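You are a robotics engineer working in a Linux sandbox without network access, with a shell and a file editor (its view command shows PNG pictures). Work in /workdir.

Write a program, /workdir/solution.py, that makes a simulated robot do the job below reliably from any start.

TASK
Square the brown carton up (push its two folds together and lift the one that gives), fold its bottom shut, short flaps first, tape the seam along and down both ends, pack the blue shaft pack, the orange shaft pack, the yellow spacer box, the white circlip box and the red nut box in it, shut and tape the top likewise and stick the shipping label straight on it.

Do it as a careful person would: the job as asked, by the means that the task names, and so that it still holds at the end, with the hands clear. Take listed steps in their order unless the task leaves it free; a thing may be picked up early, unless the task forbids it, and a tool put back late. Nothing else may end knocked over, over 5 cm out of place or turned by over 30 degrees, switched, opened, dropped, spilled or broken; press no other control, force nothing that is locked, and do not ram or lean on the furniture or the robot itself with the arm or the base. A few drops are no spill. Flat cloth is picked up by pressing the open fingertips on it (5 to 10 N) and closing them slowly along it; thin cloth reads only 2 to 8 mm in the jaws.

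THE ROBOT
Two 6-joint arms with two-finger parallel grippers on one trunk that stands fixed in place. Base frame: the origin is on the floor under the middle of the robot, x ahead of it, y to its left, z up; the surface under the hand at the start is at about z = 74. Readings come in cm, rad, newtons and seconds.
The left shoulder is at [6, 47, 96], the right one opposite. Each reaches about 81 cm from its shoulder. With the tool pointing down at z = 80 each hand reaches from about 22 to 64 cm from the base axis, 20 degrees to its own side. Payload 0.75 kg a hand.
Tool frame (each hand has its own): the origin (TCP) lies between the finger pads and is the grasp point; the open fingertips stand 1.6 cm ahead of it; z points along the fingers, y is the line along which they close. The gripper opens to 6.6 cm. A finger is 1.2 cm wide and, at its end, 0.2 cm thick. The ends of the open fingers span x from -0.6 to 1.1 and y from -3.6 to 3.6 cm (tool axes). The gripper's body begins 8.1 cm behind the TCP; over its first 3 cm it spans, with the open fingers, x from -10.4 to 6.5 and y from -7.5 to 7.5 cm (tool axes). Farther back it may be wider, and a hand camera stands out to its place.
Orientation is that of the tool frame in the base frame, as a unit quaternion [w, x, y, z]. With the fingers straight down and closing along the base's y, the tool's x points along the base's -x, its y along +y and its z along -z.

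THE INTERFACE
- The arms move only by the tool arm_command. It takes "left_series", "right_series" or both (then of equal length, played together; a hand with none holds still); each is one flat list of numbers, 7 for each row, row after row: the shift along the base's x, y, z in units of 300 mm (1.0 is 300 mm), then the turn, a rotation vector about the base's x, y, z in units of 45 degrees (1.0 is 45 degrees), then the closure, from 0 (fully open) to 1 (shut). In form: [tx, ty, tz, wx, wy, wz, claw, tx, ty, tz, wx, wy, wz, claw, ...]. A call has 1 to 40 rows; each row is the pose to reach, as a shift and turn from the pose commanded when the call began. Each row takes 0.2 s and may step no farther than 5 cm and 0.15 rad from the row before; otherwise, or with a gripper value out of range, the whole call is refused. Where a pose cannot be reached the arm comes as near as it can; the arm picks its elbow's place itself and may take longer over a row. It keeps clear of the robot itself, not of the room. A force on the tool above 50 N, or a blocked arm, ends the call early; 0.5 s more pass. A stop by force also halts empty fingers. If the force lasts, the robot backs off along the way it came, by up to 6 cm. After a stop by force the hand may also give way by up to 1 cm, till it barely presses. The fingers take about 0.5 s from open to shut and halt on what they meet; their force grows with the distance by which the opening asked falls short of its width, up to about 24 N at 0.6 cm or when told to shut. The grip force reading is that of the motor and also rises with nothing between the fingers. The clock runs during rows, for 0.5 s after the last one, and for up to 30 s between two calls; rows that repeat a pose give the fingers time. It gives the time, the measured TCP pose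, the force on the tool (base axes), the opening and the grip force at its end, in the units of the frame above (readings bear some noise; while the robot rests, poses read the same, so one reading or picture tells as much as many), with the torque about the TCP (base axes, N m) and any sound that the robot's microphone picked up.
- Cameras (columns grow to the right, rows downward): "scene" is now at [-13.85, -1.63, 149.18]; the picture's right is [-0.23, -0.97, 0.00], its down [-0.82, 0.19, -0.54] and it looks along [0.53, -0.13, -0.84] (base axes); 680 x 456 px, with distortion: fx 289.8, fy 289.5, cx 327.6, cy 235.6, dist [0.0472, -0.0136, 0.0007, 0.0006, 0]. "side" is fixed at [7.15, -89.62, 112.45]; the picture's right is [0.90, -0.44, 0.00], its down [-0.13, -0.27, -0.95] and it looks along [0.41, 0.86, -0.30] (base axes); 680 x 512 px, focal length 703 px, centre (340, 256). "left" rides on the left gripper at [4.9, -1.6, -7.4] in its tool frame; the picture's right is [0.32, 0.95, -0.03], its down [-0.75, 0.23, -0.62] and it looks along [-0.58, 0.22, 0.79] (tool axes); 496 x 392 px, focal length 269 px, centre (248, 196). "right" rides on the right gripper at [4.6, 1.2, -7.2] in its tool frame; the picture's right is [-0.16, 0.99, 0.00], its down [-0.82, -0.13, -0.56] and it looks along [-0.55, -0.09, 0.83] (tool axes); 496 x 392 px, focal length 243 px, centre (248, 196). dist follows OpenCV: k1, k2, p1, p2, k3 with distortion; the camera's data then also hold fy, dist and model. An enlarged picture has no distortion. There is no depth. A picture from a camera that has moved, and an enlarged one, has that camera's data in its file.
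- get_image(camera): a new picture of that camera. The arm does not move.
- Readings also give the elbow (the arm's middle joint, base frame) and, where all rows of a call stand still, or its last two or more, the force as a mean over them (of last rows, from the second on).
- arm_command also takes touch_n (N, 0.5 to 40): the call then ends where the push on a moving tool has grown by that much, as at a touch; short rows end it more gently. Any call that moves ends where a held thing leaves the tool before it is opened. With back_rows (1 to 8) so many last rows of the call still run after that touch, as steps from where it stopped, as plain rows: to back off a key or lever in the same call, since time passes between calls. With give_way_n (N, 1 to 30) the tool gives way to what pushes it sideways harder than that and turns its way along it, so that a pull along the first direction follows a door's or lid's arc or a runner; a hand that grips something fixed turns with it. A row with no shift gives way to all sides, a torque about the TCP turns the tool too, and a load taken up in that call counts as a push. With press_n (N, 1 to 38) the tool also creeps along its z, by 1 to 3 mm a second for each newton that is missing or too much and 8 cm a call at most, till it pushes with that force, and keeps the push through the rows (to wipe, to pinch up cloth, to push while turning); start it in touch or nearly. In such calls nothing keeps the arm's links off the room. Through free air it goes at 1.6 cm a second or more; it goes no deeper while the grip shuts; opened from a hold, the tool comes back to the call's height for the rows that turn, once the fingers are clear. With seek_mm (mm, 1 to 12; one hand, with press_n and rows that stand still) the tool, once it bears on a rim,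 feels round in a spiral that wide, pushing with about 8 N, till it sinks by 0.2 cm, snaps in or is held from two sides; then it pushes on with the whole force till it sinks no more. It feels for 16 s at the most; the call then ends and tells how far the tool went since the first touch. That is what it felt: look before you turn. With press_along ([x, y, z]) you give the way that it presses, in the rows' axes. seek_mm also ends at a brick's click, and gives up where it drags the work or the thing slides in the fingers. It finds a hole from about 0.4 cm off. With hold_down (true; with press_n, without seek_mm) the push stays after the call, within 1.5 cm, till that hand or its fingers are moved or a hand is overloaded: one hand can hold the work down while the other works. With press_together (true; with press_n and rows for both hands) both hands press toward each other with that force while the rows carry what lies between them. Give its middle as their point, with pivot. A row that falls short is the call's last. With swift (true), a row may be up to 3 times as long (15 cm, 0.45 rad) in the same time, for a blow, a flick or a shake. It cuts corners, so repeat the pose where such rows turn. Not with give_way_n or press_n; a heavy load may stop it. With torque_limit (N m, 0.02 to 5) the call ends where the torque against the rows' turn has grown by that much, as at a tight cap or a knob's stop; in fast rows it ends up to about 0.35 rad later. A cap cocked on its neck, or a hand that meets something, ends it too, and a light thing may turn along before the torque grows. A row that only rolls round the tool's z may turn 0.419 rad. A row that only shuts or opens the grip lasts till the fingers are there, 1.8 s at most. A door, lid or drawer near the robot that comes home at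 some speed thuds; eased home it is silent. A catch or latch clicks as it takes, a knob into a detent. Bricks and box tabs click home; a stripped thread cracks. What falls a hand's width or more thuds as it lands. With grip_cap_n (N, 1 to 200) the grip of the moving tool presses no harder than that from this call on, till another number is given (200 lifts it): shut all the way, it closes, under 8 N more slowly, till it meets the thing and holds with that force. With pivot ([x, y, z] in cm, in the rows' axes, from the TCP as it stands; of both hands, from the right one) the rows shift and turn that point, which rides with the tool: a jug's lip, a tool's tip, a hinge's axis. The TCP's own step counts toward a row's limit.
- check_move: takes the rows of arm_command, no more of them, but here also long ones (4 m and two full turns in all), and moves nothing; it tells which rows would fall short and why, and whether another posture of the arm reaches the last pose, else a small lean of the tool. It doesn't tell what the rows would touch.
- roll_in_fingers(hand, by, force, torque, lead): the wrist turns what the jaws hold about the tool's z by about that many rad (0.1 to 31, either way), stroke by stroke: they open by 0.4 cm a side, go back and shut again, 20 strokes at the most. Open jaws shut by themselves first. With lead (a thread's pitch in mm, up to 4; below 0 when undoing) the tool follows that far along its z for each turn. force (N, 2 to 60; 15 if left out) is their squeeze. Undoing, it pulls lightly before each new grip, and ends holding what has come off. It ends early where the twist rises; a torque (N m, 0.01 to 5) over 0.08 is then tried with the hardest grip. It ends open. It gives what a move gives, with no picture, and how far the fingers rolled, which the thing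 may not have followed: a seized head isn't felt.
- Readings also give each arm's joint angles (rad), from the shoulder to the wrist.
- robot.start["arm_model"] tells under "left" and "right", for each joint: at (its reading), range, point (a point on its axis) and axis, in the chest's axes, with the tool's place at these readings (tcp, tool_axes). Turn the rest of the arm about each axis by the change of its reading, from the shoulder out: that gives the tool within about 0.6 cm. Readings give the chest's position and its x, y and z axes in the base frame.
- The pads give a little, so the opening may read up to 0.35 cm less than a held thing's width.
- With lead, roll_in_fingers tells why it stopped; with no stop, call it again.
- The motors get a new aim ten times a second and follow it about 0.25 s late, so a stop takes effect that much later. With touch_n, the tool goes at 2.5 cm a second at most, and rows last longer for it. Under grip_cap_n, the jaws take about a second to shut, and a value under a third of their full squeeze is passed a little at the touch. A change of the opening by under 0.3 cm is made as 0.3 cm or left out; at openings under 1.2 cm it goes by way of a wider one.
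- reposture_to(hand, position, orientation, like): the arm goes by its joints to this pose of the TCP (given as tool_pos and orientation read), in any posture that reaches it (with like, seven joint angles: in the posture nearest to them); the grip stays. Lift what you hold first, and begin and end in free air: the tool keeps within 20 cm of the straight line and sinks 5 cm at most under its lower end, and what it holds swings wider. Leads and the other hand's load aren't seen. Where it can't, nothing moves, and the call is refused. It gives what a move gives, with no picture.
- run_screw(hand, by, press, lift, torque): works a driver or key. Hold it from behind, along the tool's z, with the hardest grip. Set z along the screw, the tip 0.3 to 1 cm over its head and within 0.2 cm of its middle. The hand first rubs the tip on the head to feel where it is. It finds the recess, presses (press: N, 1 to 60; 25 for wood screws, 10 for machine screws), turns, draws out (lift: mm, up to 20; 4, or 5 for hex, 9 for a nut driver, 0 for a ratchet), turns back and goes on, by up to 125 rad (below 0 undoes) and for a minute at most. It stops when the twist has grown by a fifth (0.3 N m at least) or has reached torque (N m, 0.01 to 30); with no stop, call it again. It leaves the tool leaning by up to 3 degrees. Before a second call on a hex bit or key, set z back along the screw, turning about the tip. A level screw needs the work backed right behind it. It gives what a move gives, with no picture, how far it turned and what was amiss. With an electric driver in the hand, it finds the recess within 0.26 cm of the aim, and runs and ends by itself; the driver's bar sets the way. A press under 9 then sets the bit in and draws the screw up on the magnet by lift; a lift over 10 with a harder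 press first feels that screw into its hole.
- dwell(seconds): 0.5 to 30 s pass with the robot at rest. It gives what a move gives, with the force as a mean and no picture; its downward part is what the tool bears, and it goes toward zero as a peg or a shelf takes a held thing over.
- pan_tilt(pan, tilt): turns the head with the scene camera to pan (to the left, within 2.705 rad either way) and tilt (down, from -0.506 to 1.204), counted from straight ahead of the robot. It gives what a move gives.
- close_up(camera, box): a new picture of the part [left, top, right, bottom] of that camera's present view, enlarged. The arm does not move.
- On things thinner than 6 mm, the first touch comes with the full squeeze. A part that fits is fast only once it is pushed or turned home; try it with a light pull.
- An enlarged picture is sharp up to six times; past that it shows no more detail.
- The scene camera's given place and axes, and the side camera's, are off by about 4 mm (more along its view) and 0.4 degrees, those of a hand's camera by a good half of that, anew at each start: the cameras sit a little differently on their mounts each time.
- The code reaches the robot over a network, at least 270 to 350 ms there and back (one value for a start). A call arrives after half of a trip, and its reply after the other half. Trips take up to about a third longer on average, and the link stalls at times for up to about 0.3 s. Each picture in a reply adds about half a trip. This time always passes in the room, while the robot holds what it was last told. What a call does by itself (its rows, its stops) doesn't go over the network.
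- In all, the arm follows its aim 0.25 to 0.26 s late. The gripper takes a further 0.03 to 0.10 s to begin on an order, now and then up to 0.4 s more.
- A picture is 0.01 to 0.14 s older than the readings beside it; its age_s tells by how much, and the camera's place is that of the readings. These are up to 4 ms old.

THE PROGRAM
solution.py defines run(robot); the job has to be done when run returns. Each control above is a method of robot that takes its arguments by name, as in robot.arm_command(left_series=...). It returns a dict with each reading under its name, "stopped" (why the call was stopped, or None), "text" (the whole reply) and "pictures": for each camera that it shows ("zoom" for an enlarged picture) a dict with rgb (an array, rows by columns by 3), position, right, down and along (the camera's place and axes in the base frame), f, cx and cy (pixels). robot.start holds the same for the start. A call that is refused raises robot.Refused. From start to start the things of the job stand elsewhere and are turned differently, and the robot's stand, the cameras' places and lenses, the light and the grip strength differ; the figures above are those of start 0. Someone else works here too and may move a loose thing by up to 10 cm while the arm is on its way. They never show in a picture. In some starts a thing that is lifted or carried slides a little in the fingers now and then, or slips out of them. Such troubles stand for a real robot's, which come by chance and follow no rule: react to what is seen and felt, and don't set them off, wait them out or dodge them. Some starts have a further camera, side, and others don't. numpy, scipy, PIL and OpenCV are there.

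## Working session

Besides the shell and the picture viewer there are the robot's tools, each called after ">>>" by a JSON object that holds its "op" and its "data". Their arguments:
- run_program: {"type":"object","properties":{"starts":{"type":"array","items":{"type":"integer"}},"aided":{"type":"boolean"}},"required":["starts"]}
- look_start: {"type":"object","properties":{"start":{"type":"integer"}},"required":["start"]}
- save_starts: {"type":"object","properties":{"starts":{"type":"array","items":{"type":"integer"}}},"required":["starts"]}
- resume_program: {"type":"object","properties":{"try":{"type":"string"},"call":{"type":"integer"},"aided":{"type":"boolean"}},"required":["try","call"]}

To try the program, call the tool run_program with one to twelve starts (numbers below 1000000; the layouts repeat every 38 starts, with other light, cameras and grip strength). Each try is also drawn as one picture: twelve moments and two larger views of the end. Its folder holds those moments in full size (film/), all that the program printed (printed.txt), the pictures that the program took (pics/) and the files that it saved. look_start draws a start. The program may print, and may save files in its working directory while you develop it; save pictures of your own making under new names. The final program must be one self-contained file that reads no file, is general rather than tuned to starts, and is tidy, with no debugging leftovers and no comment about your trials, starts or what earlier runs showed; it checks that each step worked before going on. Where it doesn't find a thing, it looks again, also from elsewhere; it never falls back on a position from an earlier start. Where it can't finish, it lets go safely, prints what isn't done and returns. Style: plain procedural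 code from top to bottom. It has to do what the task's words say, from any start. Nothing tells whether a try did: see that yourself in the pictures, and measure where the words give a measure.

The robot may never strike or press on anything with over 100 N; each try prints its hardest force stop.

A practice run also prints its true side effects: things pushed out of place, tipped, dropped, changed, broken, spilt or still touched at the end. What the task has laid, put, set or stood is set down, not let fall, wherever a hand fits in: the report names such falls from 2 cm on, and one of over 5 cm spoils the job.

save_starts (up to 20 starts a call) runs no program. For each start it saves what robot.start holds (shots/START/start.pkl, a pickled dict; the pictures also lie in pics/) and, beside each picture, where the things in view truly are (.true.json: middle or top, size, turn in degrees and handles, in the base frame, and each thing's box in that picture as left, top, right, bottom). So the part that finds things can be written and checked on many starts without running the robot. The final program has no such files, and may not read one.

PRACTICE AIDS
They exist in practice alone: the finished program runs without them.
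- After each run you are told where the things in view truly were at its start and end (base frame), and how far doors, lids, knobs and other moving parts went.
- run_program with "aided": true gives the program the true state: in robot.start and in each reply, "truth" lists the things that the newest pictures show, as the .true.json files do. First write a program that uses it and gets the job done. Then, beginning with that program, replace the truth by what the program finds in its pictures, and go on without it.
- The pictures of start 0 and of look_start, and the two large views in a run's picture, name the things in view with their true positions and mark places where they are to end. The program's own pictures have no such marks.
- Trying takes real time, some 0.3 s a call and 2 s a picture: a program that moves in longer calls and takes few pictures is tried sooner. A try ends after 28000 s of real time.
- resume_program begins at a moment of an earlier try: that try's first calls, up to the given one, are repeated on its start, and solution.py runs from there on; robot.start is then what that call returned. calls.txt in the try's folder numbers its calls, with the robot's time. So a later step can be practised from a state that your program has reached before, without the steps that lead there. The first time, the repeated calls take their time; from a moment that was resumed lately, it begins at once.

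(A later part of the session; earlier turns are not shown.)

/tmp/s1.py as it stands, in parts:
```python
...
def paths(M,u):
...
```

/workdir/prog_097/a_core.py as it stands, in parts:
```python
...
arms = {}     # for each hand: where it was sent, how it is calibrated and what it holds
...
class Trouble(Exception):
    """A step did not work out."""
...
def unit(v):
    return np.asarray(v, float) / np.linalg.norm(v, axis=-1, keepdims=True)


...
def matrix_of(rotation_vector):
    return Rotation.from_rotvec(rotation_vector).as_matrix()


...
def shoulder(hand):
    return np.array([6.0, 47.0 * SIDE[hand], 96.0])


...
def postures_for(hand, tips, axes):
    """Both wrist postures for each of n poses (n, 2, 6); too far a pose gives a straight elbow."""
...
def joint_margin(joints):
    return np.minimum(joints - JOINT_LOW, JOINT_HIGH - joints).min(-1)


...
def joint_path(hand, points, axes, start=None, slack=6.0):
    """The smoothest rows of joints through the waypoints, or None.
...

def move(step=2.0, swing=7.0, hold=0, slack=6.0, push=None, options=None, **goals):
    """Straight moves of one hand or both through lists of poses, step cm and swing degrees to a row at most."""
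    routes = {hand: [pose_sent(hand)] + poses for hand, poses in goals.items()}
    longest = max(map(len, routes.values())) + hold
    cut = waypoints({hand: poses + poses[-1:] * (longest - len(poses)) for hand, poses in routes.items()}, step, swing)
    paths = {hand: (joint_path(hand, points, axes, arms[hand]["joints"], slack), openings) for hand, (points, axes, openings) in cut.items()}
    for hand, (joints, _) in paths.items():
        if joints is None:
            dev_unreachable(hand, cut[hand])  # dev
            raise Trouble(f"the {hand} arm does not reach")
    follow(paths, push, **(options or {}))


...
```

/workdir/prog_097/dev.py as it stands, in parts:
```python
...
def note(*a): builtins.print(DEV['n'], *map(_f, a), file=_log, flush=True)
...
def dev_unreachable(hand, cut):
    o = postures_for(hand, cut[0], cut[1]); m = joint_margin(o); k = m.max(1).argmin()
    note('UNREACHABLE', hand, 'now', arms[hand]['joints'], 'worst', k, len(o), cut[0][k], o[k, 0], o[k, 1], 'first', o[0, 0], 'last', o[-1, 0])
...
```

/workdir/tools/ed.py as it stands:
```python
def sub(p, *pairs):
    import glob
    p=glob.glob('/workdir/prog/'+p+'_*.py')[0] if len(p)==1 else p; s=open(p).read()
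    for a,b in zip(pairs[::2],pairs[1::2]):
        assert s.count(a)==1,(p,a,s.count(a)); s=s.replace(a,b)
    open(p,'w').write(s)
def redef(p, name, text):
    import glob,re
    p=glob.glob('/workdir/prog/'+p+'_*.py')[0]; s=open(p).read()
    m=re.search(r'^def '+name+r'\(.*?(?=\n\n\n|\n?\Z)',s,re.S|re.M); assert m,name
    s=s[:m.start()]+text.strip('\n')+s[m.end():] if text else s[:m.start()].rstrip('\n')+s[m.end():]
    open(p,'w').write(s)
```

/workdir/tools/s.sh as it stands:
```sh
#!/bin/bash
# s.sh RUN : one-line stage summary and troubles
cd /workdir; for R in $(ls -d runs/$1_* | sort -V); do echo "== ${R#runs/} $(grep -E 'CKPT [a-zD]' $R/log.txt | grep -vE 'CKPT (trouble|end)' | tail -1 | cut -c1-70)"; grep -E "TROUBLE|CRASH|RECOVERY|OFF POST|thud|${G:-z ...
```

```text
truly, at the start (base frame, cm): brown carton middle [35.7, -3.5, 74.0], turned -93.0 degrees; blue shaft pack middle [53.2, -27.7, 75.0], turned -88.0 degrees; brown carton inside top [31.3, -3.3, 82.2], turned -93.0 degrees; orange shaft pack middle [56.5, 6.9, 75.0], turned 76.0 degrees; yellow spacer box middle [31.8, 19.6, 75.6], turned 159.0 degrees; white circlip box middle [31.5, 32.9, 75.6], turned -97.0 degrees; red nut box middle [48.6, 15.9, 75.7], turned 86.0 degrees; shipping label middle [44.4, 34.0, 81.1], turned -86.0 degrees; brown carton back wall middle [35.0, -19.5, 74.9], turned to 178.0 degrees (shut 90.0, open 0.0); brown carton back bottom flap middle [25.9, -19.1, 74.9], turned to 0.0 degrees (shut 90.0, open 0.0); brown carton front bottom flap middle [26.6, -3.1, 74.0], turned to 0.0 degrees (shut 90.0, open 0.0); brown carton left wall middle [36.0, 2.0, 74.7], turned to 2.0 degrees (shut 90.0, open 0.0); brown carton back top flap middle [44.1, -19.9, 74.9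], turned to 0.0 degrees (shut 90.0, open 0.0); brown carton front top flap middle [44.8, -3.9, 74.0], turned to 0.0 degrees (shut 90.0, open 0.0); brown carton left bottom flap middle [27.2, 2.4, 74.7], turned to 0.0 degrees (shut 90.0, open 0.0); brown carton right wall middle [34.7, -25.0, 74.3], turned to 2.0 degrees (shut 90.0, open 0.0)
truly, at the end (base frame, cm): brown carton middle [41.1, -12.3, 79.0], turned -52.0 degrees; blue shaft pack middle [37.0, -15.4, 75.9], turned 128.0 degrees; brown carton inside top [34.6, -17.3, 74.6], turned -52.0 degrees; orange shaft pack middle [32.5, -18.6, 75.9], turned 128.0 degrees; yellow spacer box middle [39.9, -24.2, 79.3], turned -52.0 degrees; white circlip box middle [29.6, -10.5, 79.3], turned 127.0 degrees; red nut box middle [34.8, -17.5, 79.3], turned -52.0 degrees; shipping label middle [37.9, -15.1, 84.3], turned -142.0 degrees; red tape gun middle [39.2, -49.3, 76.5], turned 32.0 degrees
truly, parts that move: brown carton back wall turns from 90 (shut) to 0 (open) degrees: 178 at the start, 45 to 178 on the way, 89 at the end; brown carton back bottom flap turns from 90 (shut) to 0 (open) degrees: 0 at the start, -0.3 to 90.3 on the way, 90 at the end; brown carton front bottom flap turns from 90 (shut) to 0 (open) degrees: 0 at the start, -0.1 to 90.3 on the way, 90 at the end; brown carton left wall turns from 90 (shut) to 0 (open) degrees: 2 at the start, 2 to 99 on the way, 91 at the end; brown carton back top flap turns from 90 (shut) to 0 (open) degrees: 0 at the start, -9.9 to 90.3 on the way, 90.1 at the end; brown carton front top flap turns from 90 (shut) to 0 (open) degrees: 0 at the start, -9.4 to 90.3 on the way, 90.2 at the end; brown carton left bottom flap turns from 90 (shut) to 0 (open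) degrees: 0 at the start, -14 to 105.3 on the way, 89.7 at the end; brown carton right wall turns from 90 (shut) to 0 (open) degrees: 2 at the start, 2 to 135 on the way, 91 at the end
Trouble in packing the orange shaft pack: left hand out of reach, approached as far as the arm can: row 17 (row 17: the arm can't take that pose from this posture; short by 0.4 cm and 0.052 rad).
Trouble in packing the orange shaft pack: stopped in row 1 (left hand): the held thing left the tool; the commanded pose is now the measured one.

start 25: the program ran to its end; ended at 748 s after 319 calls; force stops 0; side effects: none; picture: runs/097_start25/film.png
truly, at the start (base frame, cm): brown carton middle [41.4, -7.2, 75.1], turned -65.0 degrees; blue shaft pack middle [70.2, -19.3, 76.2], turned 103.0 degrees; brown carton inside top [37.4, -9.1, 83.3], turned -65.0 degrees; orange shaft pack middle [64.6, 9.0, 76.2], turned 129.0 degrees; yellow spacer box middle [33.1, 22.7, 76.8], turned -73.0 degrees; white circlip box middle [47.1, 17.5, 76.8], turned -128.0 degrees; red nut box middle [45.2, 27.7, 76.8], turned -94.0 degrees; shipping label middle [58.1, 30.2, 82.3], turned -57.0 degrees; brown carton left bottom flap middle [31.2, -5.9, 75.8], turned to 0.0 degrees (shut 90.0, open 0.0); brown carton front bottom flap middle [33.1, -11.0, 75.1], turned to 0.0 degrees (shut 90.0, open 0.0); brown carton left wall middle [39.1, -2.2, 75.8], turned to 2.0 degrees (shut 90.0, open 0.0); brown carton left top flap middle [47.0, 1.5, 75.8], turned to 0.0 degrees (shut 90.0, open 0.0); brown carton front top flap middle [49.7, -3.4, 75.1], turned to 0.0 degrees (shut 90.0, open 0.0); brown carton back bottom flap middle [39.9, -25.5, 76.1], turned to 0.0 degrees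 (shut 90.0, open 0.0); brown carton back wall middle [48.2, -21.7, 76.1], turned to 178.0 degrees (shut 90.0, open 0.0); brown carton back top flap middle [56.4, -17.9, 76.1], turned to 0.0 degrees (shut 90.0, open 0.0)
truly, at the end (base frame, cm): brown carton middle [36.6, -28.4, 88.1], turned 4.0 degrees; blue shaft pack middle [70.2, -19.3, 76.2], turned 103.0 degrees; brown carton inside top [36.1, -20.2, 92.6], turned 4.0 degrees; orange shaft pack middle [64.6, 9.0, 76.2], turned 129.0 degrees; yellow spacer box middle [33.1, 22.7, 76.8], turned -73.0 degrees; white circlip box middle [27.6, 32.1, 76.8], turned 91.0 degrees; red nut box middle [45.2, 27.7, 76.8], turned -94.0 degrees; shipping label middle [58.1, 30.2, 82.3], turned -57.0 degrees; brown carton front bottom flap middle [36.6, -28.5, 97.2], turned to -1.4 degrees (shut 90.0, open 0.0); brown carton left bottom flap middle [24.4, -21.2, 96.9], turned to 1.3 degrees (shut 90.0, open 0.0); brown carton right bottom flap middle [51.7, -19.4, 96.9], turned to -1.2 degrees (shut 90.0, open 0.0)
truly, parts that move: brown carton left bottom flap turns from 90 (shut) to 0 (open) degrees: 0 at the start, -14.6 to 1.4 on the way, 1.3 at the end; brown carton front bottom flap turns from 90 (shut) to 0 (open) degrees: 0 at the start, -1.5 to 0.2 on the way, -1.4 at the end; brown carton left wall turns from 90 (shut) to 0 (open) degrees: 2 at the start, 2 to 97.5 on the way, 76.3 at the end; brown carton left top flap turns from 90 (shut) to 0 (open) degrees: 0 at the start, 0 to 0 on the way, 0 at the end; brown carton front top flap turns from 90 (shut) to 0 (open) degrees: 0 at the start, -0.3 to 1.4 on the way, -0.3 at the end; brown carton back bottom flap turns from 90 (shut) to 0 (open) degrees: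 0 at the start, -1.4 to 0.1 on the way, -1.3 at the end; brown carton back wall turns from 90 (shut) to 0 (open) degrees: 178 at the start, 45 to 178 on the way, 103.7 at the end; brown carton back top flap turns from 90 (shut) to 0 (open) degrees: 0 at the start, -0.2 to 0.2 on the way, -0.2 at the end
Trouble in standing it on its top: the right arm does not reach.
Trouble in shutting and taping its bottom: the carton is not as expected.
Trouble in shutting and taping its bottom: the carton is not as expected.

start 26: the program ran to its end; ended at 1410 s after 619 calls; force stops 0; side effects: none; picture: runs/097_start26/film.png
truly, at the start (base frame, cm): blue shaft pack middle [66.0, -14.9, 75.8], turned 107.0 degrees; brown carton inside top [35.0, -7.1, 82.9], turned -94.0 degrees; orange shaft pack middle [66.0, 17.5, 75.8], turned 0.0 degrees; yellow spacer box middle [42.8, 18.3, 76.4], turned -54.0 degrees; white circlip box middle [48.0, 26.4, 76.4], turned 93.0 degrees; red nut box middle [32.9, 30.2, 76.4], turned 121.0 degrees; shipping label middle [58.0, 26.8, 81.9], turned -82.0 degrees; brown carton front bottom flap middle [30.3, -6.8, 74.7], turned to 0.0 degrees (shut 90.0, open 0.0); label feeder middle [60.5, 27.2, 78.1], turned -82.0 degrees; brown carton left bottom flap middle [31.1, -1.3, 75.4], turned to 0.0 degrees (shut 90.0, open 0.0); brown carton left wall middle [39.8, -1.9, 75.4], turned to 2.0 degrees (shut 90.0, open 0.0); brown carton back bottom flap middle [29.3, -22.7, 75.7], turned to 0.0 degrees (shut 90.0, open 0.0); brown carton back wall middle [38.4, -23.3, 75.7], turned to 178.0 degrees (shut 90.0, open 0.0); brown carton front top flap middle [48.5, -8.0, 74.7], turned to 0.0 degrees (shut 90.0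, open 0.0); brown carton left top flap middle [48.5, -2.4, 75.4], turned to 0.0 degrees (shut 90.0, open 0.0); brown carton back top flap middle [47.5, -23.9, 75.7], turned to 0.0 degrees (shut 90.0, open 0.0)
truly, at the end (base frame, cm): brown carton middle [44.5, -18.2, 79.8], turned -72.0 degrees; blue shaft pack middle [33.8, -21.3, 76.7], turned -73.0 degrees; brown carton inside top [36.7, -20.6, 75.3], turned -72.0 degrees; orange shaft pack middle [39.0, -19.5, 76.7], turned 107.0 degrees; yellow spacer box middle [39.7, -28.4, 80.1], turned 107.0 degrees; white circlip box middle [34.2, -12.3, 80.1], turned -72.0 degrees; red nut box middle [36.6, -20.6, 80.1], turned -72.0 degrees; shipping label middle [58.0, 27.4, 81.9], turned -84.0 degrees; brown carton right top flap middle [41.0, -34.1, 88.5], turned to -10.4 degrees (shut 90.0, open 0.0); brown carton back top flap middle [28.1, -22.7, 88.9], turned to -9.3 degrees (shut 90.0, open 0.0); brown carton right wall middle [40.8, -33.4, 79.8], turned to 92.1 degrees (shut 90.0, open 0.0); red tape gun middle [53.6, -53.3, 77.3], turned 62.0 degrees
truly, parts that move: brown carton front bottom flap turns from 90 (shut) to 0 (open) degrees: 0 at the start, 0 to 90.3 on the way, 90 at the end; brown carton left bottom flap turns from 90 (shut) to 0 (open) degrees: 0 at the start, -16.4 to 105 on the way, 89.7 at the end; brown carton left wall turns from 90 (shut) to 0 (open) degrees: 2 at the start, 2 to 99.9 on the way, 92.1 at the end; brown carton back bottom flap turns from 90 (shut) to 0 (open) degrees: 0 at the start, 0 to 90.3 on the way, 90 at the end; brown carton back wall turns from 90 (shut) to 0 (open) degrees: 178 at the start, 45 to 178 on the way, 87.9 at the end; brown carton front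 top flap turns from 90 (shut) to 0 (open) degrees: 0 at the start, -10.5 to 0.4 on the way, -9.9 at the end; brown carton left top flap turns from 90 (shut) to 0 (open) degrees: 0 at the start, -15.1 to 3.4 on the way, -0.4 at the end; brown carton back top flap turns from 90 (shut) to 0 (open) degrees: 0 at the start, -9.3 to 2.8 on the way, -9.3 at the end
Trouble in packing the orange shaft pack: the left arm does not reach.
Trouble in shutting and taping its top: the carton is not as expected.
Trouble in shutting and taping its top: the left hand has no room.

start 28: the program ran to its end; ended at 1583 s after 709 calls; force stops 0; side effects: none; picture: runs/097_start28/film.png
truly, at the start (base frame, cm): brown carton middle [41.9, 2.9, 74.5], turned -89.0 degrees; blue shaft pack middle [59.0, 10.3, 75.5], turned 95.0 degrees; brown carton inside top [37.5, 2.8, 82.6], turned -89.0 degrees; orange shaft pack middle [62.3, -17.7, 75.5], turned -96.0 degrees; yellow spacer box middle [39.1, 34.8, 75.9], turned 21.0 degrees; white circlip box middle [30.5, 29.1, 75.9], turned 78.0 degrees; red nut box middle [47.6, 24.7, 75.9], turned -15.0 degrees; shipping label middle [50.9, 36.1, 81.6], turned -89.0 degrees; brown carton front bottom flap middle [32.8, 2.7, 74.5], turned to 0.0 degrees (shut 90.0, open 0.0); brown carton back bottom flap middle [33.2, -13.3, 75.4], turned to 0.0 degrees (shut 90.0, open 0.0); brown carton left bottom flap middle [33.1, 8.2, 75.1], turned to 0.0 degrees (shut 90.0, open 0.0); brown carton back wall middle [42.3, -13.1, 75.4], turned to 178.0 degrees (shut 90.0, open 0.0); brown carton left wall middle [41.8, 8.4, 75.1], turned to 2.0 degrees (shut 90.0, open 0.0); brown carton front top flap middle [51.1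, 3.1, 74.5], turned to 0.0 degrees (shut 90.0, open 0.0); brown carton left top flap middle [50.6, 8.6, 75.1], turned to 0.0 degrees (shut 90.0, open 0.0); brown carton back top flap middle [51.4, -12.9, 75.4], turned to 0.0 degrees (shut 90.0, open 0.0)
truly, at the end (base frame, cm): brown carton middle [44.3, -11.9, 79.5], turned -52.0 degrees; blue shaft pack middle [35.5, -18.7, 76.4], turned 130.0 degrees; brown carton inside top [37.8, -16.9, 75.1], turned -52.0 degrees; orange shaft pack middle [39.8, -15.7, 76.4], turned -52.0 degrees; yellow spacer box middle [43.3, -23.6, 79.6], turned -51.0 degrees; white circlip box middle [32.9, -10.3, 79.6], turned -52.0 degrees; red nut box middle [38.0, -17.0, 79.6], turned 128.0 degrees; shipping label middle [41.1, -14.6, 84.8], turned -141.0 degrees; red tape gun middle [46.6, -44.3, 77.0], turned -26.0 degrees
truly, parts that move: brown carton front bottom flap turns from 90 (shut) to 0 (open) degrees: 0 at the start, 0 to 90.3 on the way, 90 at the end; brown carton back bottom flap turns from 90 (shut) to 0 (open) degrees: 0 at the start, 0 to 90.3 on the way, 90 at the end; brown carton left bottom flap turns from 90 (shut) to 0 (open) degrees: 0 at the start, -14.7 to 103.4 on the way, 89.7 at the end; brown carton back wall turns from 90 (shut) to 0 (open) degrees: 178 at the start, 45.6 to 178 on the way, 90.1 at the end; brown carton left wall turns from 90 (shut) to 0 (open) degrees: 2 at the start, 2 to 98.9 on the way, 89.9 at the end; brown carton front top flap turns from 90 (shut) to 0 (open) degrees: 0 at the start, -9.6 to 90.3 on the way, 90.2 at the end; brown carton left top flap turns from 90 (shut) to 0 (open) degrees: 0 at the start, -15.3 to 102.7 on the way, 89.9 at the end; brown carton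 back top flap turns from 90 (shut) to 0 (open) degrees: 0 at the start, -10.8 to 90.3 on the way, 90.1 at the end

start 33: the program ran to its end; ended at 1626 s after 733 calls; force stops 0; side effects: none; picture: runs/097_start33/film.png
truly, at the start (base frame, cm): brown carton middle [46.1, 3.7, 74.1], turned -95.0 degrees; blue shaft pack middle [68.8, 22.4, 75.2], turned 172.0 degrees; brown carton inside top [41.7, 4.1, 82.3], turned -95.0 degrees; orange shaft pack middle [61.2, -20.8, 75.2], turned -98.0 degrees; yellow spacer box middle [43.1, 23.8, 75.5], turned 157.0 degrees; white circlip box middle [43.3, 41.3, 75.5], turned -58.0 degrees; red nut box middle [33.7, 24.9, 75.5], turned 89.0 degrees; shipping label middle [58.5, 35.8, 81.3], turned -95.0 degrees; brown carton front bottom flap middle [37.0, 4.5, 74.1], turned to 0.0 degrees (shut 90.0, open 0.0); brown carton back bottom flap middle [35.7, -11.5, 75.1], turned to 0.0 degrees (shut 90.0, open 0.0); brown carton left bottom flap middle [37.9, 9.9, 74.8], turned to 0.0 degrees (shut 90.0, open 0.0); brown carton back wall middle [44.8, -12.2, 75.1], turned to 178.0 degrees (shut 90.0, open 0.0); brown carton left wall middle [46.6, 9.2, 74.8], turned to 2.0 degrees (shut 90.0, open 0.0); label feeder middle [61.1, 35.6, 77.5], turned -95.0 degrees; brown carton front top flap middle [55.2, 2.9, 74.1], turned to 0.0 degrees (shut 90.0, open 0.0); brown carton back top flap middle [53.9, -13.0, 75.1], turned to 0.0 degrees (shut 90.0, open 0.0)
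truly, at the end (base frame, cm): brown carton middle [45.1, -12.6, 79.2], turned -52.0 degrees; blue shaft pack middle [36.1, -19.1, 76.1], turned 127.0 degrees; brown carton inside top [38.7, -17.6, 74.7], turned -52.0 degrees; orange shaft pack middle [40.7, -15.8, 76.1], turned -50.0 degrees; yellow spacer box middle [43.7, -24.4, 79.3], turned 127.0 degrees; white circlip box middle [33.4, -10.8, 79.3], turned -53.0 degrees; red nut box middle [38.6, -17.6, 79.3], turned -53.0 degrees; shipping label middle [41.9, -15.2, 84.5], turned -141.0 degrees
truly, parts that move: brown carton front bottom flap turns from 90 (shut) to 0 (open) degrees: 0 at the start, 0 to 90.3 on the way, 90 at the end; brown carton back bottom flap turns from 90 (shut) to 0 (open) degrees: 0 at the start, -0.3 to 90.3 on the way, 90 at the end; brown carton left bottom flap turns from 90 (shut) to 0 (open) degrees: 0 at the start, -15.1 to 104.4 on the way, 89.7 at the end; brown carton back wall turns from 90 (shut) to 0 (open) degrees: 178 at the start, 45 to 178 on the way, 88 at the end; brown carton left wall turns from 90 (shut) to 0 (open) degrees: 2 at the start, 2 to 98.9 on the way, 92 at the end; brown carton front top flap turns from 90 (shut) to 0 (open) degrees: 0 at the start, -9.5 to 90.3 on the way, 90.2 at the end; brown carton back top flap turns from 90 (shut) to 0 (open) degrees: 0 at the start, -10.4 to 90.3 on the way, 90.1 at the end; brown carton left top flap turns from 90 (shut) to 0 (open) degrees: 0 at the start, -15.5 to 104.4 on the way, 90 at the end

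start 2: the program ran to its end; ended at 1019 s after 452 calls; force stops 0; side effects: none; picture: runs/097_start2/film.png
truly, at the start (base frame, cm): brown carton middle [39.2, -3.6, 73.5], turned -78.0 degrees; blue shaft pack middle [64.4, 8.8, 74.5], turned -94.0 degrees; brown carton inside top [34.9, -4.5, 81.7], turned -78.0 degrees; orange shaft pack middle [62.0, -21.5, 74.5], turned -94.0 degrees; yellow spacer box middle [35.0, 24.2, 75.1], turned -111.0 degrees; white circlip box middle [44.2, 35.8, 75.1], turned 123.0 degrees; red nut box middle [46.3, 18.8, 75.2], turned 29.0 degrees; shipping label middle [60.5, 33.8, 80.7], turned -114.0 degrees; brown carton front bottom flap middle [30.3, -5.5, 73.5], turned to 0.0 degrees (shut 90.0, open 0.0); brown carton left bottom flap middle [29.5, 0.0, 74.2], turned to 0.0 degrees (shut 90.0, open 0.0); brown carton left wall middle [38.1, 1.8, 74.2], turned to 2.0 degrees (shut 90.0, open 0.0); brown carton back bottom flap middle [33.6, -21.1, 74.5], turned to 0.0 degrees (shut 90.0, open 0.0); brown carton left top flap middle [46.6, 3.6, 74.2], turned to 0.0 degrees (shut 90.0, open 0.0); brown carton back wall middle [42.6, -19.2, 74.5], turned to 178.0 degrees (shut 90.0, open 0.0); brown carton front top flap middle [48.1, -1.7, 73.5], turned to 0.0 degrees (shut 90.0, open 0.0); label feeder middle [62.9, 32.7, 76.9], turned -114.0 degrees
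truly, at the end (base frame, cm): brown carton middle [43.2, -0.2, 78.6], turned -92.0 degrees; blue shaft pack middle [68.9, 2.1, 74.5], turned -94.0 degrees; brown carton inside top [35.0, 0.1, 74.1], turned -92.0 degrees; orange shaft pack middle [62.0, -21.5, 74.5], turned -94.0 degrees; yellow spacer box middle [35.0, 24.2, 75.1], turned -111.0 degrees; white circlip box middle [32.8, 42.4, 75.1], turned -89.0 degrees; red nut box middle [31.6, 33.4, 75.1], turned -89.0 degrees; shipping label middle [60.5, 33.8, 80.7], turned -114.0 degrees
truly, parts that move: brown carton front bottom flap turns from 90 (shut) to 0 (open) degrees: 0 at the start, -0.4 to 90.3 on the way, 90.1 at the end; brown carton left bottom flap turns from 90 (shut) to 0 (open) degrees: 0 at the start, -14.1 to 102.5 on the way, 89.8 at the end; brown carton left wall turns from 90 (shut) to 0 (open) degrees: 2 at the start, 2 to 98.7 on the way, 91.2 at the end; brown carton back bottom flap turns from 90 (shut) to 0 (open) degrees: 0 at the start, -0.4 to 90.3 on the way, 90.1 at the end; brown carton left top flap turns from 90 (shut) to 0 (open) degrees: 0 at the start, -14.5 to 0 on the way, -14.5 at the end; brown carton back wall turns from 90 (shut) to 0 (open) degrees: 178 at the start, 45 to 178 on the way, 88.8 at the end; brown carton front top flap turns from 90 (shut) to 0 (open) degrees: 0 at the start, -9.7 to 0.3 on the way, -9.7 at the end; brown carton back top flap turns from 90 (shut) to 0 (open) degrees: 0 at the start, -9.6 to 1.1 on the way, -9.6 at the end
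Trouble in packing the blue shaft pack: the blue shaft pack is out of reach.
Trouble in packing the blue shaft pack: the blue shaft pack is out of reach.
Trouble in packing the blue shaft pack: the blue shaft pack is out of reach.
```

```bash
cd /workdir; ls -d runs/097*; G='RETRY' W=300 tools/s.sh 097 | sed 's/; the commanded pose is now the measured one//; s/job:[0-9]* run:[0-9]* //'
```

```text
runs/097_start1
runs/097_start11
runs/097_start15
runs/097_start2
runs/097_start20
runs/097_start21
runs/097_start23
runs/097_start25
runs/097_start26
runs/097_start28
runs/097_start33
runs/097_start5
== 097_start1 405 CKPT packing the blue shaft pack t 912.60 cpu 63.53
196 TROUBLE the right arm does not reach (<lambda>:2488 carry_by_flaps:1478 along:1437 move:479)
422 TROUBLE the blue shaft pack is out of reach (pack:2312 draw_nearer:2198 cleared_drawing_plan:2193)
434 TROUBLE the blue shaft pack is out of reach (pack:2312 draw_nearer:2198 cleared_drawing_plan:2193)
446 TROUBLE the blue shaft pack is out of reach (pack:2312 draw_nearer:2198 cleared_drawing_plan:2193)
446 CRASH Trouble the blue shaft pack is out of reach (dev_trouble:2602 run:2504 pack:2312 draw_nearer:2198 cleared_drawing_plan:2193)
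== 097_start2 374 CKPT packing the blue shaft pack t 879.00 cpu 64.70
416 TROUBLE the blue shaft pack is out of reach (pack:2312 draw_nearer:2198 cleared_drawing_plan:2193)
428 TROUBLE the blue shaft pack is out of reach (pack:2312 draw_nearer:2198 cleared_drawing_plan:2193)
440 TROUBLE the blue shaft pack is out of reach (pack:2312 draw_nearer:2198 cleared_drawing_plan:2193)
452 TROUBLE the blue shaft pack is out of reach (pack:2312 draw_nearer:2198 cleared_drawing_plan:2193)
452 CRASH Trouble the blue shaft pack is out of reach (dev_trouble:2602 run:2504 pack:2312 draw_nearer:2198 cleared_drawing_plan:2193)
== 097_start5 693 CKPT DONE t 1602.80 cpu 95.10
== 097_start11 138 CKPT making room t 274.70 cpu 31.58
150 TROUBLE the left arm does not reach (make_room:2273 clear_boxes:2265 move_aside:2243 take:1695 move:479)
154 RECOVERY the left arm does not reach
156 RECOVERY the left arm does not reach
184 TROUBLE the red nut box is not to be found (make_room:2273 clear_boxes:2259 <lambda>:2259 find:964)
188 RECOVERY the left arm does not reach
190 RECOVERY the left arm does not reach
218 TROUBLE the red nut box is not to be found (make_room:2273 clear_boxes:2259 <lambda>:2259 find:964)
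222 RECOVERY the left arm does not reach
224 RECOVERY the left arm does not reach
252 TROUBLE the red nut box is not to be found (make_room:2273 clear_boxes:2259 <lambda>:2259 find:964)
252 CRASH Trouble the red nut box is not to be found (dev_trouble:2602 run:2504 make_room:2273 clear_boxes:2259 <lambda>:2259 find:964)
== 097_start15 628 CKPT shutting and taping its top t 1420.80 cpu 104.58
305 TROUBLE the right arm does not reach (seal:1951 run_tape:1899 move:479)
398 TROUBLE stopped in row 5 (left hand): the held thing left the tool (pack:2312 draw_nearer:2198 cleared_drawing_plan:2190 clear_boxes:2265 move_aside:2243 take:1689 move:480 follow:370 go_on_after:389)
480 TROUBLE stopped in row 7 (left hand): the force on the tool passed its limit at 50 N (the readings are from after the stop) (pack:2312 draw_nearer:2198 cleared_drawing_plan:2190 clear_boxes:2265 move_aside:2244 put_down:1743 move:480 follow:370 go_on_a
730 TROUBLE stopped in row 4 (right hand): the force on the tool passed its limit at 50 N (the readings are from after the stop) (seal:1951 run_tape:1899 move:480 follow:370 go_on_after:389)
730 CRASH Trouble stopped in row 4 (right hand): the force on the tool passed its limit at 50 N (the readings are from after the stop) (dev_trouble:2602 run:2504 seal:1951 run_tape:1899 move:480 follow:370 go_on_after:389)
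== 097_start20 736 CKPT DONE t 1747.30 cpu 95.04
274 RETRY stopped in row 5 (right hand): the held thing left the tool
492 TROUBLE the fingers do not get round the yellow spacer box (pack:2318 take:1688 grasp:1683 close_on:1664)
== 097_start21 825 CKPT DONE t 1936.00 cpu 112.69
402 TROUBLE the left arm does not reach (pack:2312 draw_nearer:2209 move:479)
440 TROUBLE the red nut box is not in the jaws (pack:2312 draw_nearer:2198 cleared_drawing_plan:2190 clear_boxes:2265 move_aside:2243 take:1688 grasp:1683 close_on:1668)
478 TROUBLE the left arm does not reach (pack:2312 draw_nearer:2208 move:479)
== 097_start23 751 CKPT DONE t 1766.60 cpu 101.47
424 TROUBLE left hand out of reach, approached as far as the arm can: row 17 (row 17: the arm can't take that pose from this posture; short by 0.4 cm and 0.052 rad) (pack:2312 draw_nearer:2198 cleared_drawing_plan:2190 clear_boxes:2265 move_aside:2244 put_down:1741 travel:563 travel_to_posture:548 f
483 TROUBLE stopped in row 1 (left hand): the held thing left the tool (pack:2318 take:1695 move:480 follow:370 go_on_after:386 follow:370 go_on_after:389)
== 097_start25 276 CKPT shutting and taping its bottom t 635.40 cpu 55.03
218 TROUBLE the right arm does not reach (<lambda>:2488 carry_by_flaps:1478 along:1437 move:479)
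289 TROUBLE the carton is not as expected (seal:1948 fold_shut:1615 draw_long_flaps_over:1564 come_to_carton:1427 see_standing:1408 fit_carton:1185)
306 TROUBLE the carton is not as expected (seal:1943 tape_on_top_and_left_end:1919 see_standing:1408 fit_carton:1185)
319 TROUBLE the carton is not as expected (seal:1943 tape_on_top_and_left_end:1919 see_standing:1408 fit_carton:1185)
319 CRASH Trouble the carton is not as expected (dev_trouble:2602 run:2504 seal:1943 tape_on_top_and_left_end:1919 see_standing:1408 fit_carton:1185)
== 097_start26 584 CKPT shutting and taping its top t 1349.80 cpu 76.89
444 TROUBLE the left arm does not reach (pack:2312 draw_nearer:2209 move:479)
593 TROUBLE the carton is not as expected (seal:1948 fold_shut:1612 hold_shut:1603 come_to_carton:1427 see_shut:1417 see_standing:1408 fit_carton:1185)
607 TROUBLE the left hand has no room (seal:1947 carry_by_ends:1990 come_to_carton:1423 <lambda>:1990 route_of:1985 roomiest:466)
619 TROUBLE the left hand has no room (seal:1947 carry_by_ends:1990 come_to_carton:1423 <lambda>:1990 route_of:1985 roomiest:466)
619 CRASH Trouble the left hand has no room (dev_trouble:2602 run:2504 seal:1947 carry_by_ends:1990 come_to_carton:1423 <lambda>:1990 route_of:1985 roomiest:466)
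== 097_start28 709 CKPT DONE t 1581.00 cpu 88.67
== 097_start33 733 CKPT DONE t 1624.30 cpu 86.14
```

```bash
cd /workdir && for d in runs/097_*; do echo "== $d"; cut -c1-140 $d/printed.txt | head -4; done
```

```text
== runs/097_start1
Trouble in standing it on its top: the right arm does not reach.
Trouble in packing the blue shaft pack: the blue shaft pack is out of reach.
Trouble in packing the blue shaft pack: the blue shaft pack is out of reach.
== runs/097_start11
Trouble in making room: the left arm does not reach.
While clearing the hands: the left arm does not reach.
While clearing the hands: the left arm does not reach.
Trouble in making room: the red nut box is not to be found.
== runs/097_start15
Trouble in shutting and taping its bottom: the right arm does not reach.
Trouble in packing the blue shaft pack: stopped in row 5 (left hand): the held thing left the tool; the commanded pose is now the measured o
Trouble in packing the orange shaft pack: stopped in row 7 (left hand): the force on the tool passed its limit at 50 N (the readings are fro
== runs/097_start2
Trouble in packing the blue shaft pack: the blue shaft pack is out of reach.
Trouble in packing the blue shaft pack: the blue shaft pack is out of reach.
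Trouble in packing the blue shaft pack: the blue shaft pack is out of reach.
== runs/097_start20
Trouble in taking the gun: stopped in row 5 (right hand): the held thing left the tool; the commanded pose is now the measured one.
Trouble in packing the yellow spacer box: the fingers do not get round the yellow spacer box.
== runs/097_start21
Trouble in packing the blue shaft pack: the left arm does not reach.
Trouble in packing the blue shaft pack: the red nut box is not in the jaws.
Trouble in packing the blue shaft pack: the left arm does not reach.
== runs/097_start23
Trouble in packing the orange shaft pack: left hand out of reach, approached as far as the arm can: row 17 (row 17: the arm can't take that 
Trouble in packing the orange shaft pack: stopped in row 1 (left hand): the held thing left the tool; the commanded pose is now the measured
== runs/097_start25
Trouble in standing it on its top: the right arm does not reach.
Trouble in shutting and taping its bottom: the carton is not as expected.
Trouble in shutting and taping its bottom: the carton is not as expected.
== runs/097_start26
Trouble in packing the orange shaft pack: the left arm does not reach.
Trouble in shutting and taping its top: the carton is not as expected.
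Trouble in shutting and taping its top: the left hand has no room.
== runs/097_start28
== runs/097_start33
== runs/097_start5
```

```bash
cd /workdir && cat prog/g_carry.py; for s in 1:196 25:218; do n=${s#*:}; awk -v n=$n '$1>=n-8 && $1<=n+30' runs/097_start${s%:*}/log.txt | cut -c1-250 | grep -v CKPT | head -16; echo; done
```

```text
# ------------------------------------------------------------------ carrying the carton

def standing_frame(x, y, yaw):
    """Middle and axes of the standing carton: on its open flaps or, once it is turned over, on its bottom."""
    return np.array([x, y, world["table"] + MAT + (HINGE_HEIGHTS[0] + FLAP if world["lower flaps"] == OPEN else CARTON_HALF[2])]), turn(Z, yaw)


def note_standing(place):
    things[CARTON] = (*standing_frame(*place), CARTON_HALF)
    solids[CARTON] = carton_blocks(*standing_frame(*place), world["upper flaps"], world["lower flaps"])


@contextlib.contextmanager
def carton_imagined(blocks):
    """For planning ahead, takes the carton to be these blocks."""
    present, solids[CARTON] = solids[CARTON], blocks
    yield
    solids[CARTON] = present


def see_standing(*likely_flaps, spread=12.0, least=0.57):
    """Looks at the standing carton; gives its middle, u and w, and notes the angles of its upper flaps."""
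    middle, axes, _ = things[CARTON]
    numbers = fit_carton(lambda n: carton_blocks(*standing_frame(*n[:3]), np.minimum(n[4:], 92), world["lower flaps"], n[3]),
                         [np.array([*middle[:2], yaw_of(axes[:, 0]), 90, *flaps]) for flaps in likely_flaps or [world["upper flaps"]]],
                         [2, 2, 8, 3 if world["lower flaps"] == OPEN else 0.5] + [spread] * 4, least)
    things[CARTON] = middle, axes, _ = (*standing_frame(*numbers[:3]), CARTON_HALF)
    world["upper flaps"] = np.minimum(numbers[4:], 90)
    return middle, axes[:, 0], axes[:, 1]


def see_shut():
    return see_standing(SHUT, spread=0.01, least=0.67)


def come_to_carton(plan, see=see_standing):
    """Takes hands to the start of the routes that plan() gives as {hand: poses}; anew if the carton was moved meanwhile."""
    for _ in range(4):
        routes, (middle, axes, half) = plan(), things[CARTON]
        for hand in routes:
            travel(hand, routes[hand])
        if axes[2, 2] > 0.5:
            see()
        else:
            see_lying(middle - HALF_LENGTH * axes[:, 0], axes[:, 0], [90])
        if shift_between(things[CARTON], (middle, axes, half)) < 0.8:
            return routes
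    raise Trouble("the carton does not keep still")


def along(routes, first, last, **how):
    """Moves the hands along a stretch of {hand: poses}."""
    move(**how, **{hand: poses[first:last] for hand, poses in routes.items()})


def on_short_flap(hand, middle, axes, pitch, splay, back=0.0, opening=0.0):
    """The pose in which a hand pinches the upper short flap on its side, clear of the far flap."""
    flap = turn(Y, -SIDE[hand] * splay)
    fingers = flap @ turn(X, -pitch) @ tool(-Z, x=-Y)
    tip = [-SIDE[hand] * END, np.interp(pitch, [0, 25, 37, 49], [0, 3, 1.8, 0]), HINGE_HEIGHTS[1]] + 4.9 * flap[:, 2]
    return middle + axes @ (tip + back * fingers[:, 2] / fingers[2, 2]), axes @ fingers, opening


def carrying_route(hand, goal, lift, pitch, splay):
    """Poses that come at a short flap, lift the carton, stand it at the goal and leave it."""
    middle, axes, _ = things[CARTON]
    start, tilt = np.array([*middle[:2], yaw_of(axes[:, 0])]), 90 * (axes[2, 2] < 0.5)
    frames = [(middle + lift * Z, axes)]
    for t in np.linspace(0.1, 1, 10):
        place, level = standing_frame(*(start + t * (goal - start)))
        c, s = cos_sin(tilt * (1 - t))
        frames.append((place + (lift + CARTON_HALF[1] * s + (HINGE_HEIGHTS[0] + FLAP) * (c - 1)) * Z, level @ turn(X, tilt * (1 - t))))
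    return ([on_short_flap(hand, middle, axes, pitch, splay, back, 5.8) for back in (4.6, 0)]
            + [on_short_flap(hand, *frame, pitch, splay) for frame in frames + [standing_frame(*goal)]]
            + [on_short_flap(hand, *standing_frame(*goal), angle, splay, back, 4.5) for angle, back in ((pitch, 0), (min(pitch, -10), 5.5))])


def carry_by_flaps(goal, lift=1.5, bearing=0.0):
    """Takes the lying or standing carton by its short flaps and stands it at the goal (x, y, yaw)."""
    best_pitch = 25 if things[CARTON][1][2, 2] < 0.5 else -5
    grips = sorted(itertools.product(range(-29, 50, 6), (10, 16, 4)), key=lambda grip: abs(grip[0] - best_pitch) + 3 * abs(grip[1] - 10))

    def route_of(hand):
        return carrying_route(hand, goal, lift, *roomiest(hand, grips, lambda *grip: carrying_route(hand, goal, lift, *grip), AT_WORK))

    routes = come_to_carton(lambda: {hand: route_of(hand) for hand in HANDS})
    along(routes, 1, 2)
    set_jaws(0, HANDS)
    show("pinch")  # dev
    if min(reading(hand, "width") for hand in HANDS) < 0.12:
        along({hand: poses[1::-1] for hand, poses in routes.items()}, 0, None)
        raise Trouble("a flap is not in the jaws")
    along(routes, 2, 3, step=0.4, push=dict.fromkeys(HANDS, bearing * Z))
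    along(routes, 3, -3, step=1.5, swing=5)
    show("carried"); look("scene"); angles()  # dev
    along(routes, -3, -2, step=0.4, push=dict.fromkeys(HANDS, 0 * Z))
    along(routes, -2, -1, hold=2)
    along(routes, -1, None)
    note_standing(goal)
    see_standing()
189 carton fit [ 43.59   2.98 -73.29  91.27   0.04] 0.90 0.90
189  carton (47.40 -9.80 74.00) -73.00 0  {}
189 roomiest left 1.69 (31 10)
189 roomiest right 3.18 (31 10)
193 carton fit [ 43.57   3.   -73.27  91.21   0.06] 0.86 0.68
193  carton (47.40 -9.80 74.00) -73.00 0  {}
195 pinch l p [34.14  1.16 84.48] dp [ 0.03 -0.26  0.17] dR [-0.4 -0.3 -0.3] F [-1.2  5.7  3.4] w 0.24
195 pinch r p [ 42.72 -26.38  84.51] dp [0.23 0.07 0.2 ] dR [ 0.2 -0.2  0.3] F [-5.4 -2.1  1.7] w 0.24
196 UNREACHABLE right now [ 0.56  0.19  2.52  0.09 -0.58 -0.04] worst 23 24 [ 37.4  -14.55  97.64] [0.61 0.61 1.   0.42 1.89 0.63] [ 0.61  0.61  1.   -2.72 -1.86 -2.51] first [ 0.56  0.19  2.52 -3.05  0.62  3.1 ] last [0.61 0.61 1.   0.42 1.89 0.63]
196 TROUBLE the right arm does not reach (<lambda>:2488 carry_by_flaps:1478 along:1437 move:479)
212 roomiest left 1.68 (31 10)
212 roomiest right 3.18 (31 10)
216 carton fit [ 45.41   3.41 -87.06  89.29  -0.1 ] 0.86 0.61
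216  carton (46.00 -9.90 74.00) -87.00 0  {}
216 roomiest left 2.48 (31 10)
216 roomiest right 1.85 (31 10)

211 carton fit [ 38.75  -1.74 -59.96  90.95   0.07] 0.88 0.88
211  carton (45.00 -13.40 75.10) -60.00 0  {}
211 roomiest left 1.43 (43 16)
211 roomiest right 3.23 (19 10)
215 carton fit [ 38.78  -1.71 -60.05  90.91   0.06] 0.86 0.73
215  carton (45.00 -13.40 75.10) -60.00 0  {}
217 pinch l p [30.01 -5.02 84.09] dp [ 0.25 -0.03 -0.13] dR [-0.1 -0.4 -0.2] F [0.  5.6 1.8] w 0.25
217 pinch r p [ 44.58 -30.54  85.47] dp [ 0.09  0.13 -0.13] dR [-0.1  0.2 -0.1] F [-3.9 -0.7  3.1] w 0.25
218 UNREACHABLE right now [ 0.14  0.29  2.55 -0.65 -0.97  0.13] worst 1 25 [ 43.97 -30.14  88.24] [ 0.19  0.19  2.56  2.5   0.87 -2.94] [ 0.19  0.19  2.56 -0.64 -0.84  0.2 ] first [ 0.14  0.29  2.55  2.49  1.01 -3.01] last [0.65 0.44 1.18 0.33 1.7  0
218 TROUBLE the right arm does not reach (<lambda>:2488 carry_by_flaps:1478 along:1437 move:479)
234 roomiest left 1.44 (43 16)
234 roomiest right 3.22 (19 10)
238 carton fit [ 43.35   1.11 -89.86  86.    -0.35] 0.83 0.65
238  carton (42.80 -12.40 75.10) -90.00 0  {backwall:94.6 leftwall:85.4 rightB:-5.6 rightwall:85.4}
238 roomiest left 1.93 (25 10)
238 roomiest right 1.52 (25 10)
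```

```bash
cd /workdir && cat > /tmp/e.py <<'E'
exec(open('/workdir/tools/ed.py').read())
sub('a','''def move(step=2.0,''','''def path_from_here(hand, points, axes, slack):
    """Rows of joints through waypoints that begin at the hand. Where the arm does not quite reach, the tool leans by a few degrees."""
    across = unit(np.cross(points - shoulder(hand), Z))
    leant = np.array([matrix_of(np.radians(angle) * across) @ axes for angle in sorted(np.arange(-8, 8.1, 0.5), key=abs)])
    fit = [joint_margin(postures_for(hand, points, each)).max(1) > 0.02 for each in leant]
    for leeway in (slack, 2.5 * slack):
        joints = joint_path(hand, points, leant[np.argmax(fit, 0), np.arange(len(points))], arms[hand]["joints"], leeway)
        if joints is not None:
            if leeway > slack or np.argmax(fit, 0)[1:].any(): note("EASED", hand, leeway, np.argmax(fit, 0).max() / 4)  # dev
            return joints
    dev_unreachable(hand, (points, axes))  # dev
    raise Trouble(f"the {hand} arm does not reach")


def move(step=2.0,''','''    paths = {hand: (joint_path(hand, points, axes, arms[hand]["joints"], slack), openings) for hand, (points, axes, openings) in cut.items()}
    for hand, (joints, _) in paths.items():
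        if joints is None:
            dev_unreachable(hand, cut[hand])  # dev
            raise Trouble(f"the {hand} arm does not reach")
''','''    paths = {hand: (path_from_here(hand, points, axes, slack), openings) for hand, (points, axes, openings) in cut.items()}
''')
E
python3 /tmp/e.py; awk '$1>=238' runs/097_start25/log.txt | grep -E 'carton|TROUBLE|pinch' | cut -c1-190 | head -30; echo; grep -h UNREACH runs/097_start{11,15,21,26}/log.txt | cut -c1-200
```

```text
238 carton fit [ 43.35   1.11 -89.86  86.    -0.35] 0.83 0.65
238  carton (42.80 -12.40 75.10) -90.00 0  {backwall:94.6 leftwall:85.4 rightB:-5.6 rightwall:85.4}
241 carton fit [ 43.26   1.09 -89.73  86.02  -0.33] 0.89 0.74
241  carton (42.80 -12.40 75.10) -90.00 0  {backwall:94.6 leftwall:85.4 rightB:-5.6 rightwall:85.4}
243 pinch l p [33.84  1.47 86.26] dp [ 0.01 -0.11 -0.04] dR [-0.1  0.1 -0.4] F [-0.4  5.1  2.9] w 0.25
243 pinch r p [ 34.   -27.34  86.13] dp [ 0.1   0.18 -0.18] dR [0.  0.2 0.3] F [-4.  -3.7  4.8] w 0.25
246  carton (26.30 -0.30 90.30) -89.00 90  {leftB:-7.4 rightB:-12.8}
250 carton fit [ 35.48   0.66 -89.27  89.28  -0.    -7.3    2.26  -0.37] 1.00 0.87
250  carton (26.50 0.60 87.90) -89.00 89  {rightB:-7.7}
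264 CKPT bringing the carton to the taping place t 613.40 cpu 54.07
267 carton fit [ 35.48   0.66 -89.3   89.33   0.    -7.25   2.37  -0.39] 0.97 0.83
267  carton (26.50 0.60 87.90) -89.00 89  {rightB:-7.7}
269 pinch l p [35.07 15.8  97.06] dp [-0.22  0.09 -0.38] dR [ 0.1  0.  -0.5] F [-0.6  2.2  4. ] w 0.28
269 pinch r p [ 35.43 -13.48  97.39] dp [-0.24  0.41 -0.16] dR [ 0.5  0.2 -0.1] F [4.1 2.7 8.6] w 0.25
272  carton (31.30 -21.70 89.50) -52.00 89  {leftB:-14.6 rightB:-10.1}
276 carton fit [ 37.83 -15.81 -52.03  88.84  -1.71  -8.39  -0.05  -0.39] 0.96 0.77
276  carton (30.60 -20.80 88.10) -52.00 90  {rightB:-8.1}
277 carton fit [ 37.82 -15.8  -52.03  88.82  -1.66  -8.35   0.01  -0.39] 0.96 0.77
277  carton (30.60 -20.80 88.10) -52.00 90  {rightB:-8.1}
281 carton fit [ 37.83 -15.81 -51.93  88.67  -1.89  -8.33   0.42  -0.  ] 1.00 0.87
281  carton (30.60 -20.80 88.10) -52.00 90  {rightB:-8.1}
283 shorts carton (32.10 -22.00 88.10) 6.00 90  {backwall:138.8 leftwall:41.2 rightB:1.9 rightwall:41.2}
287 carton fit [ 39.98 -18.33 -57.95  95.85   0.18  52.84 -11.91  58.18] 0.17 0.17
287  carton (36.60 -28.40 88.10) 4.00 90  {backwall:103.7 leftwall:76.3 rightwall:76.3}
288 carton fit [ 45.16 -25.49 -90.67  93.58  -1.89  55.    13.22  55.  ] 0.44 0.40
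288  carton (36.60 -28.40 88.10) 4.00 90  {backwall:103.7 leftwall:76.3 rightwall:76.3}
289 carton fit [ 45.88 -25.13 -99.6   98.16  -8.38  55.    19.7   54.72] 0.45 0.41
289  carton (36.60 -28.40 88.10) 4.00 90  {backwall:103.7 leftwall:76.3 rightwall:76.3}
289 TROUBLE the carton is not as expected (seal:1948 fold_shut:1615 draw_long_flaps_over:1564 come_to_carton:1427 see_standing:1408 fit_carton:1185)
304 carton fit [ 40.71 -17.67 -52.89  93.48  52.58  89.98  47.95  90.  ] 0.19 0.19

150 UNREACHABLE left now [ 0.76  0.99  0.89 -0.21  1.29 -3.03] worst 4 5 [50.17 10.3  79.68] [ 0.76  0.95  0.87 -0.21  1.35 -3.04] [ 0.76  0.95  0.87  2.93 -1.31  0.1 ] first [ 0.76  0.99  0.89 -0.21 
154 UNREACHABLE left now [ 0.76  0.99  0.89 -0.21  1.29 -3.03] worst 5 6 [52.41 10.3  81.16] [ 0.74  1.03  0.66 -0.2   1.47 -3.1 ] [ 0.74  1.03  0.66  2.94 -1.43  0.04] first [ 0.76  0.99  0.89 -0.21 
154 UNREACHABLE left now [ 0.76  0.99  0.89 -0.21  1.29 -3.03] worst 2 4 [50.17 10.39 74.58] [0.68 1.02 0.9  0.02 1.24 3.1 ] [ 0.68  1.02  0.9  -3.12 -1.2  -0.04] first [0.68 0.94 0.87 0.02 1.34 3.1 ]
156 UNREACHABLE left now [ 0.76  0.99  0.89 -0.21  1.29 -3.03] worst 5 6 [52.41 10.3  81.16] [ 0.74  1.03  0.66 -0.2   1.47 -3.1 ] [ 0.74  1.03  0.66  2.94 -1.43  0.04] first [ 0.76  0.99  0.89 -0.21 
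156 UNREACHABLE left now [ 0.76  0.99  0.89 -0.21  1.29 -3.03] worst 2 4 [50.17 10.39 74.58] [0.68 1.02 0.9  0.02 1.24 3.1 ] [ 0.68  1.02  0.9  -3.12 -1.2  -0.04] first [0.68 0.94 0.87 0.02 1.34 3.1 ]
188 UNREACHABLE left now [ 0.76  0.99  0.89 -0.21  1.29 -3.03] worst 5 6 [52.41 10.3  81.16] [ 0.74  1.03  0.66 -0.2   1.47 -3.1 ] [ 0.74  1.03  0.66  2.94 -1.43  0.04] first [ 0.76  0.99  0.89 -0.21 
188 UNREACHABLE left now [ 0.76  0.99  0.89 -0.21  1.29 -3.03] worst 2 4 [50.17 10.39 74.58] [0.68 1.02 0.9  0.02 1.24 3.1 ] [ 0.68  1.02  0.9  -3.12 -1.2  -0.04] first [0.68 0.94 0.87 0.02 1.34 3.1 ]
190 UNREACHABLE left now [ 0.76  0.99  0.89 -0.21  1.29 -3.03] worst 5 6 [52.41 10.3  81.16] [ 0.74  1.03  0.66 -0.2   1.47 -3.1 ] [ 0.74  1.03  0.66  2.94 -1.43  0.04] first [ 0.76  0.99  0.89 -0.21 
190 UNREACHABLE left now [ 0.76  0.99  0.89 -0.21  1.29 -3.03] worst 2 4 [50.17 10.39 74.58] [0.68 1.02 0.9  0.02 1.24 3.1 ] [ 0.68  1.02  0.9  -3.12 -1.2  -0.04] first [0.68 0.94 0.87 0.02 1.34 3.1 ]
222 UNREACHABLE left now [ 0.76  0.99  0.89 -0.21  1.29 -3.03] worst 5 6 [52.41 10.3  81.16] [ 0.74  1.03  0.66 -0.2   1.47 -3.1 ] [ 0.74  1.03  0.66  2.94 -1.43  0.04] first [ 0.76  0.99  0.89 -0.21 
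222 UNREACHABLE left now [ 0.76  0.99  0.89 -0.21  1.29 -3.03] worst 2 4 [50.17 10.39 74.58] [0.68 1.02 0.9  0.02 1.24 3.1 ] [ 0.68  1.02  0.9  -3.12 -1.2  -0.04] first [0.68 0.94 0.87 0.02 1.34 3.1 ]
224 UNREACHABLE left now [ 0.76  0.99  0.89 -0.21  1.29 -3.03] worst 5 6 [52.41 10.3  81.16] [ 0.74  1.03  0.66 -0.2   1.47 -3.1 ] [ 0.74  1.03  0.66  2.94 -1.43  0.04] first [ 0.76  0.99  0.89 -0.21 
224 UNREACHABLE left now [ 0.76  0.99  0.89 -0.21  1.29 -3.03] worst 2 4 [50.17 10.39 74.58] [0.68 1.02 0.9  0.02 1.24 3.1 ] [ 0.68  1.02  0.9  -3.12 -1.2  -0.04] first [0.68 0.94 0.87 0.02 1.34 3.1 ]
305 UNREACHABLE right now [ 1.52  0.69  0.72 -0.93  1.59  0.52] worst 6 8 [ 28.4    3.45 116.76] [ 1.45  0.75  0.19 -0.85  1.81  0.23] [ 1.45  0.75  0.19  2.29 -1.82 -2.91] first [ 1.52  0.69  0.72 -0
402 UNREACHABLE left now [0.39 1.18 0.6  0.01 1.03 2.02] worst 12 61 [69.38 27.12 75.61] [0.26 1.21 0.55 0.12 1.07 1.72] [ 0.26  1.21  0.55 -3.03 -1.04 -1.43] first [0.39 1.18 0.6  0.01 1.03 2.02] las
478 UNREACHABLE left now [ 0.45  1.18  0.67 -0.25  0.95  2.21] worst 3 5 [67.47 21.21 75.64] [ 0.47  1.2   0.59 -0.29  1.03  2.21] [ 0.47  1.2   0.59  2.85 -1.   -0.93] first [ 0.45  1.18  0.67 -0.25 
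444 UNREACHABLE left now [ 0.64  1.    0.9  -0.29  1.21  0.74] worst 4 5 [55.67 14.02 76.33] [ 0.68  1.17  0.57 -0.28  1.42  0.87] [ 0.68  1.17  0.57  2.86 -1.41 -2.27] first [ 0.64  1.    0.9  -0.29 
```

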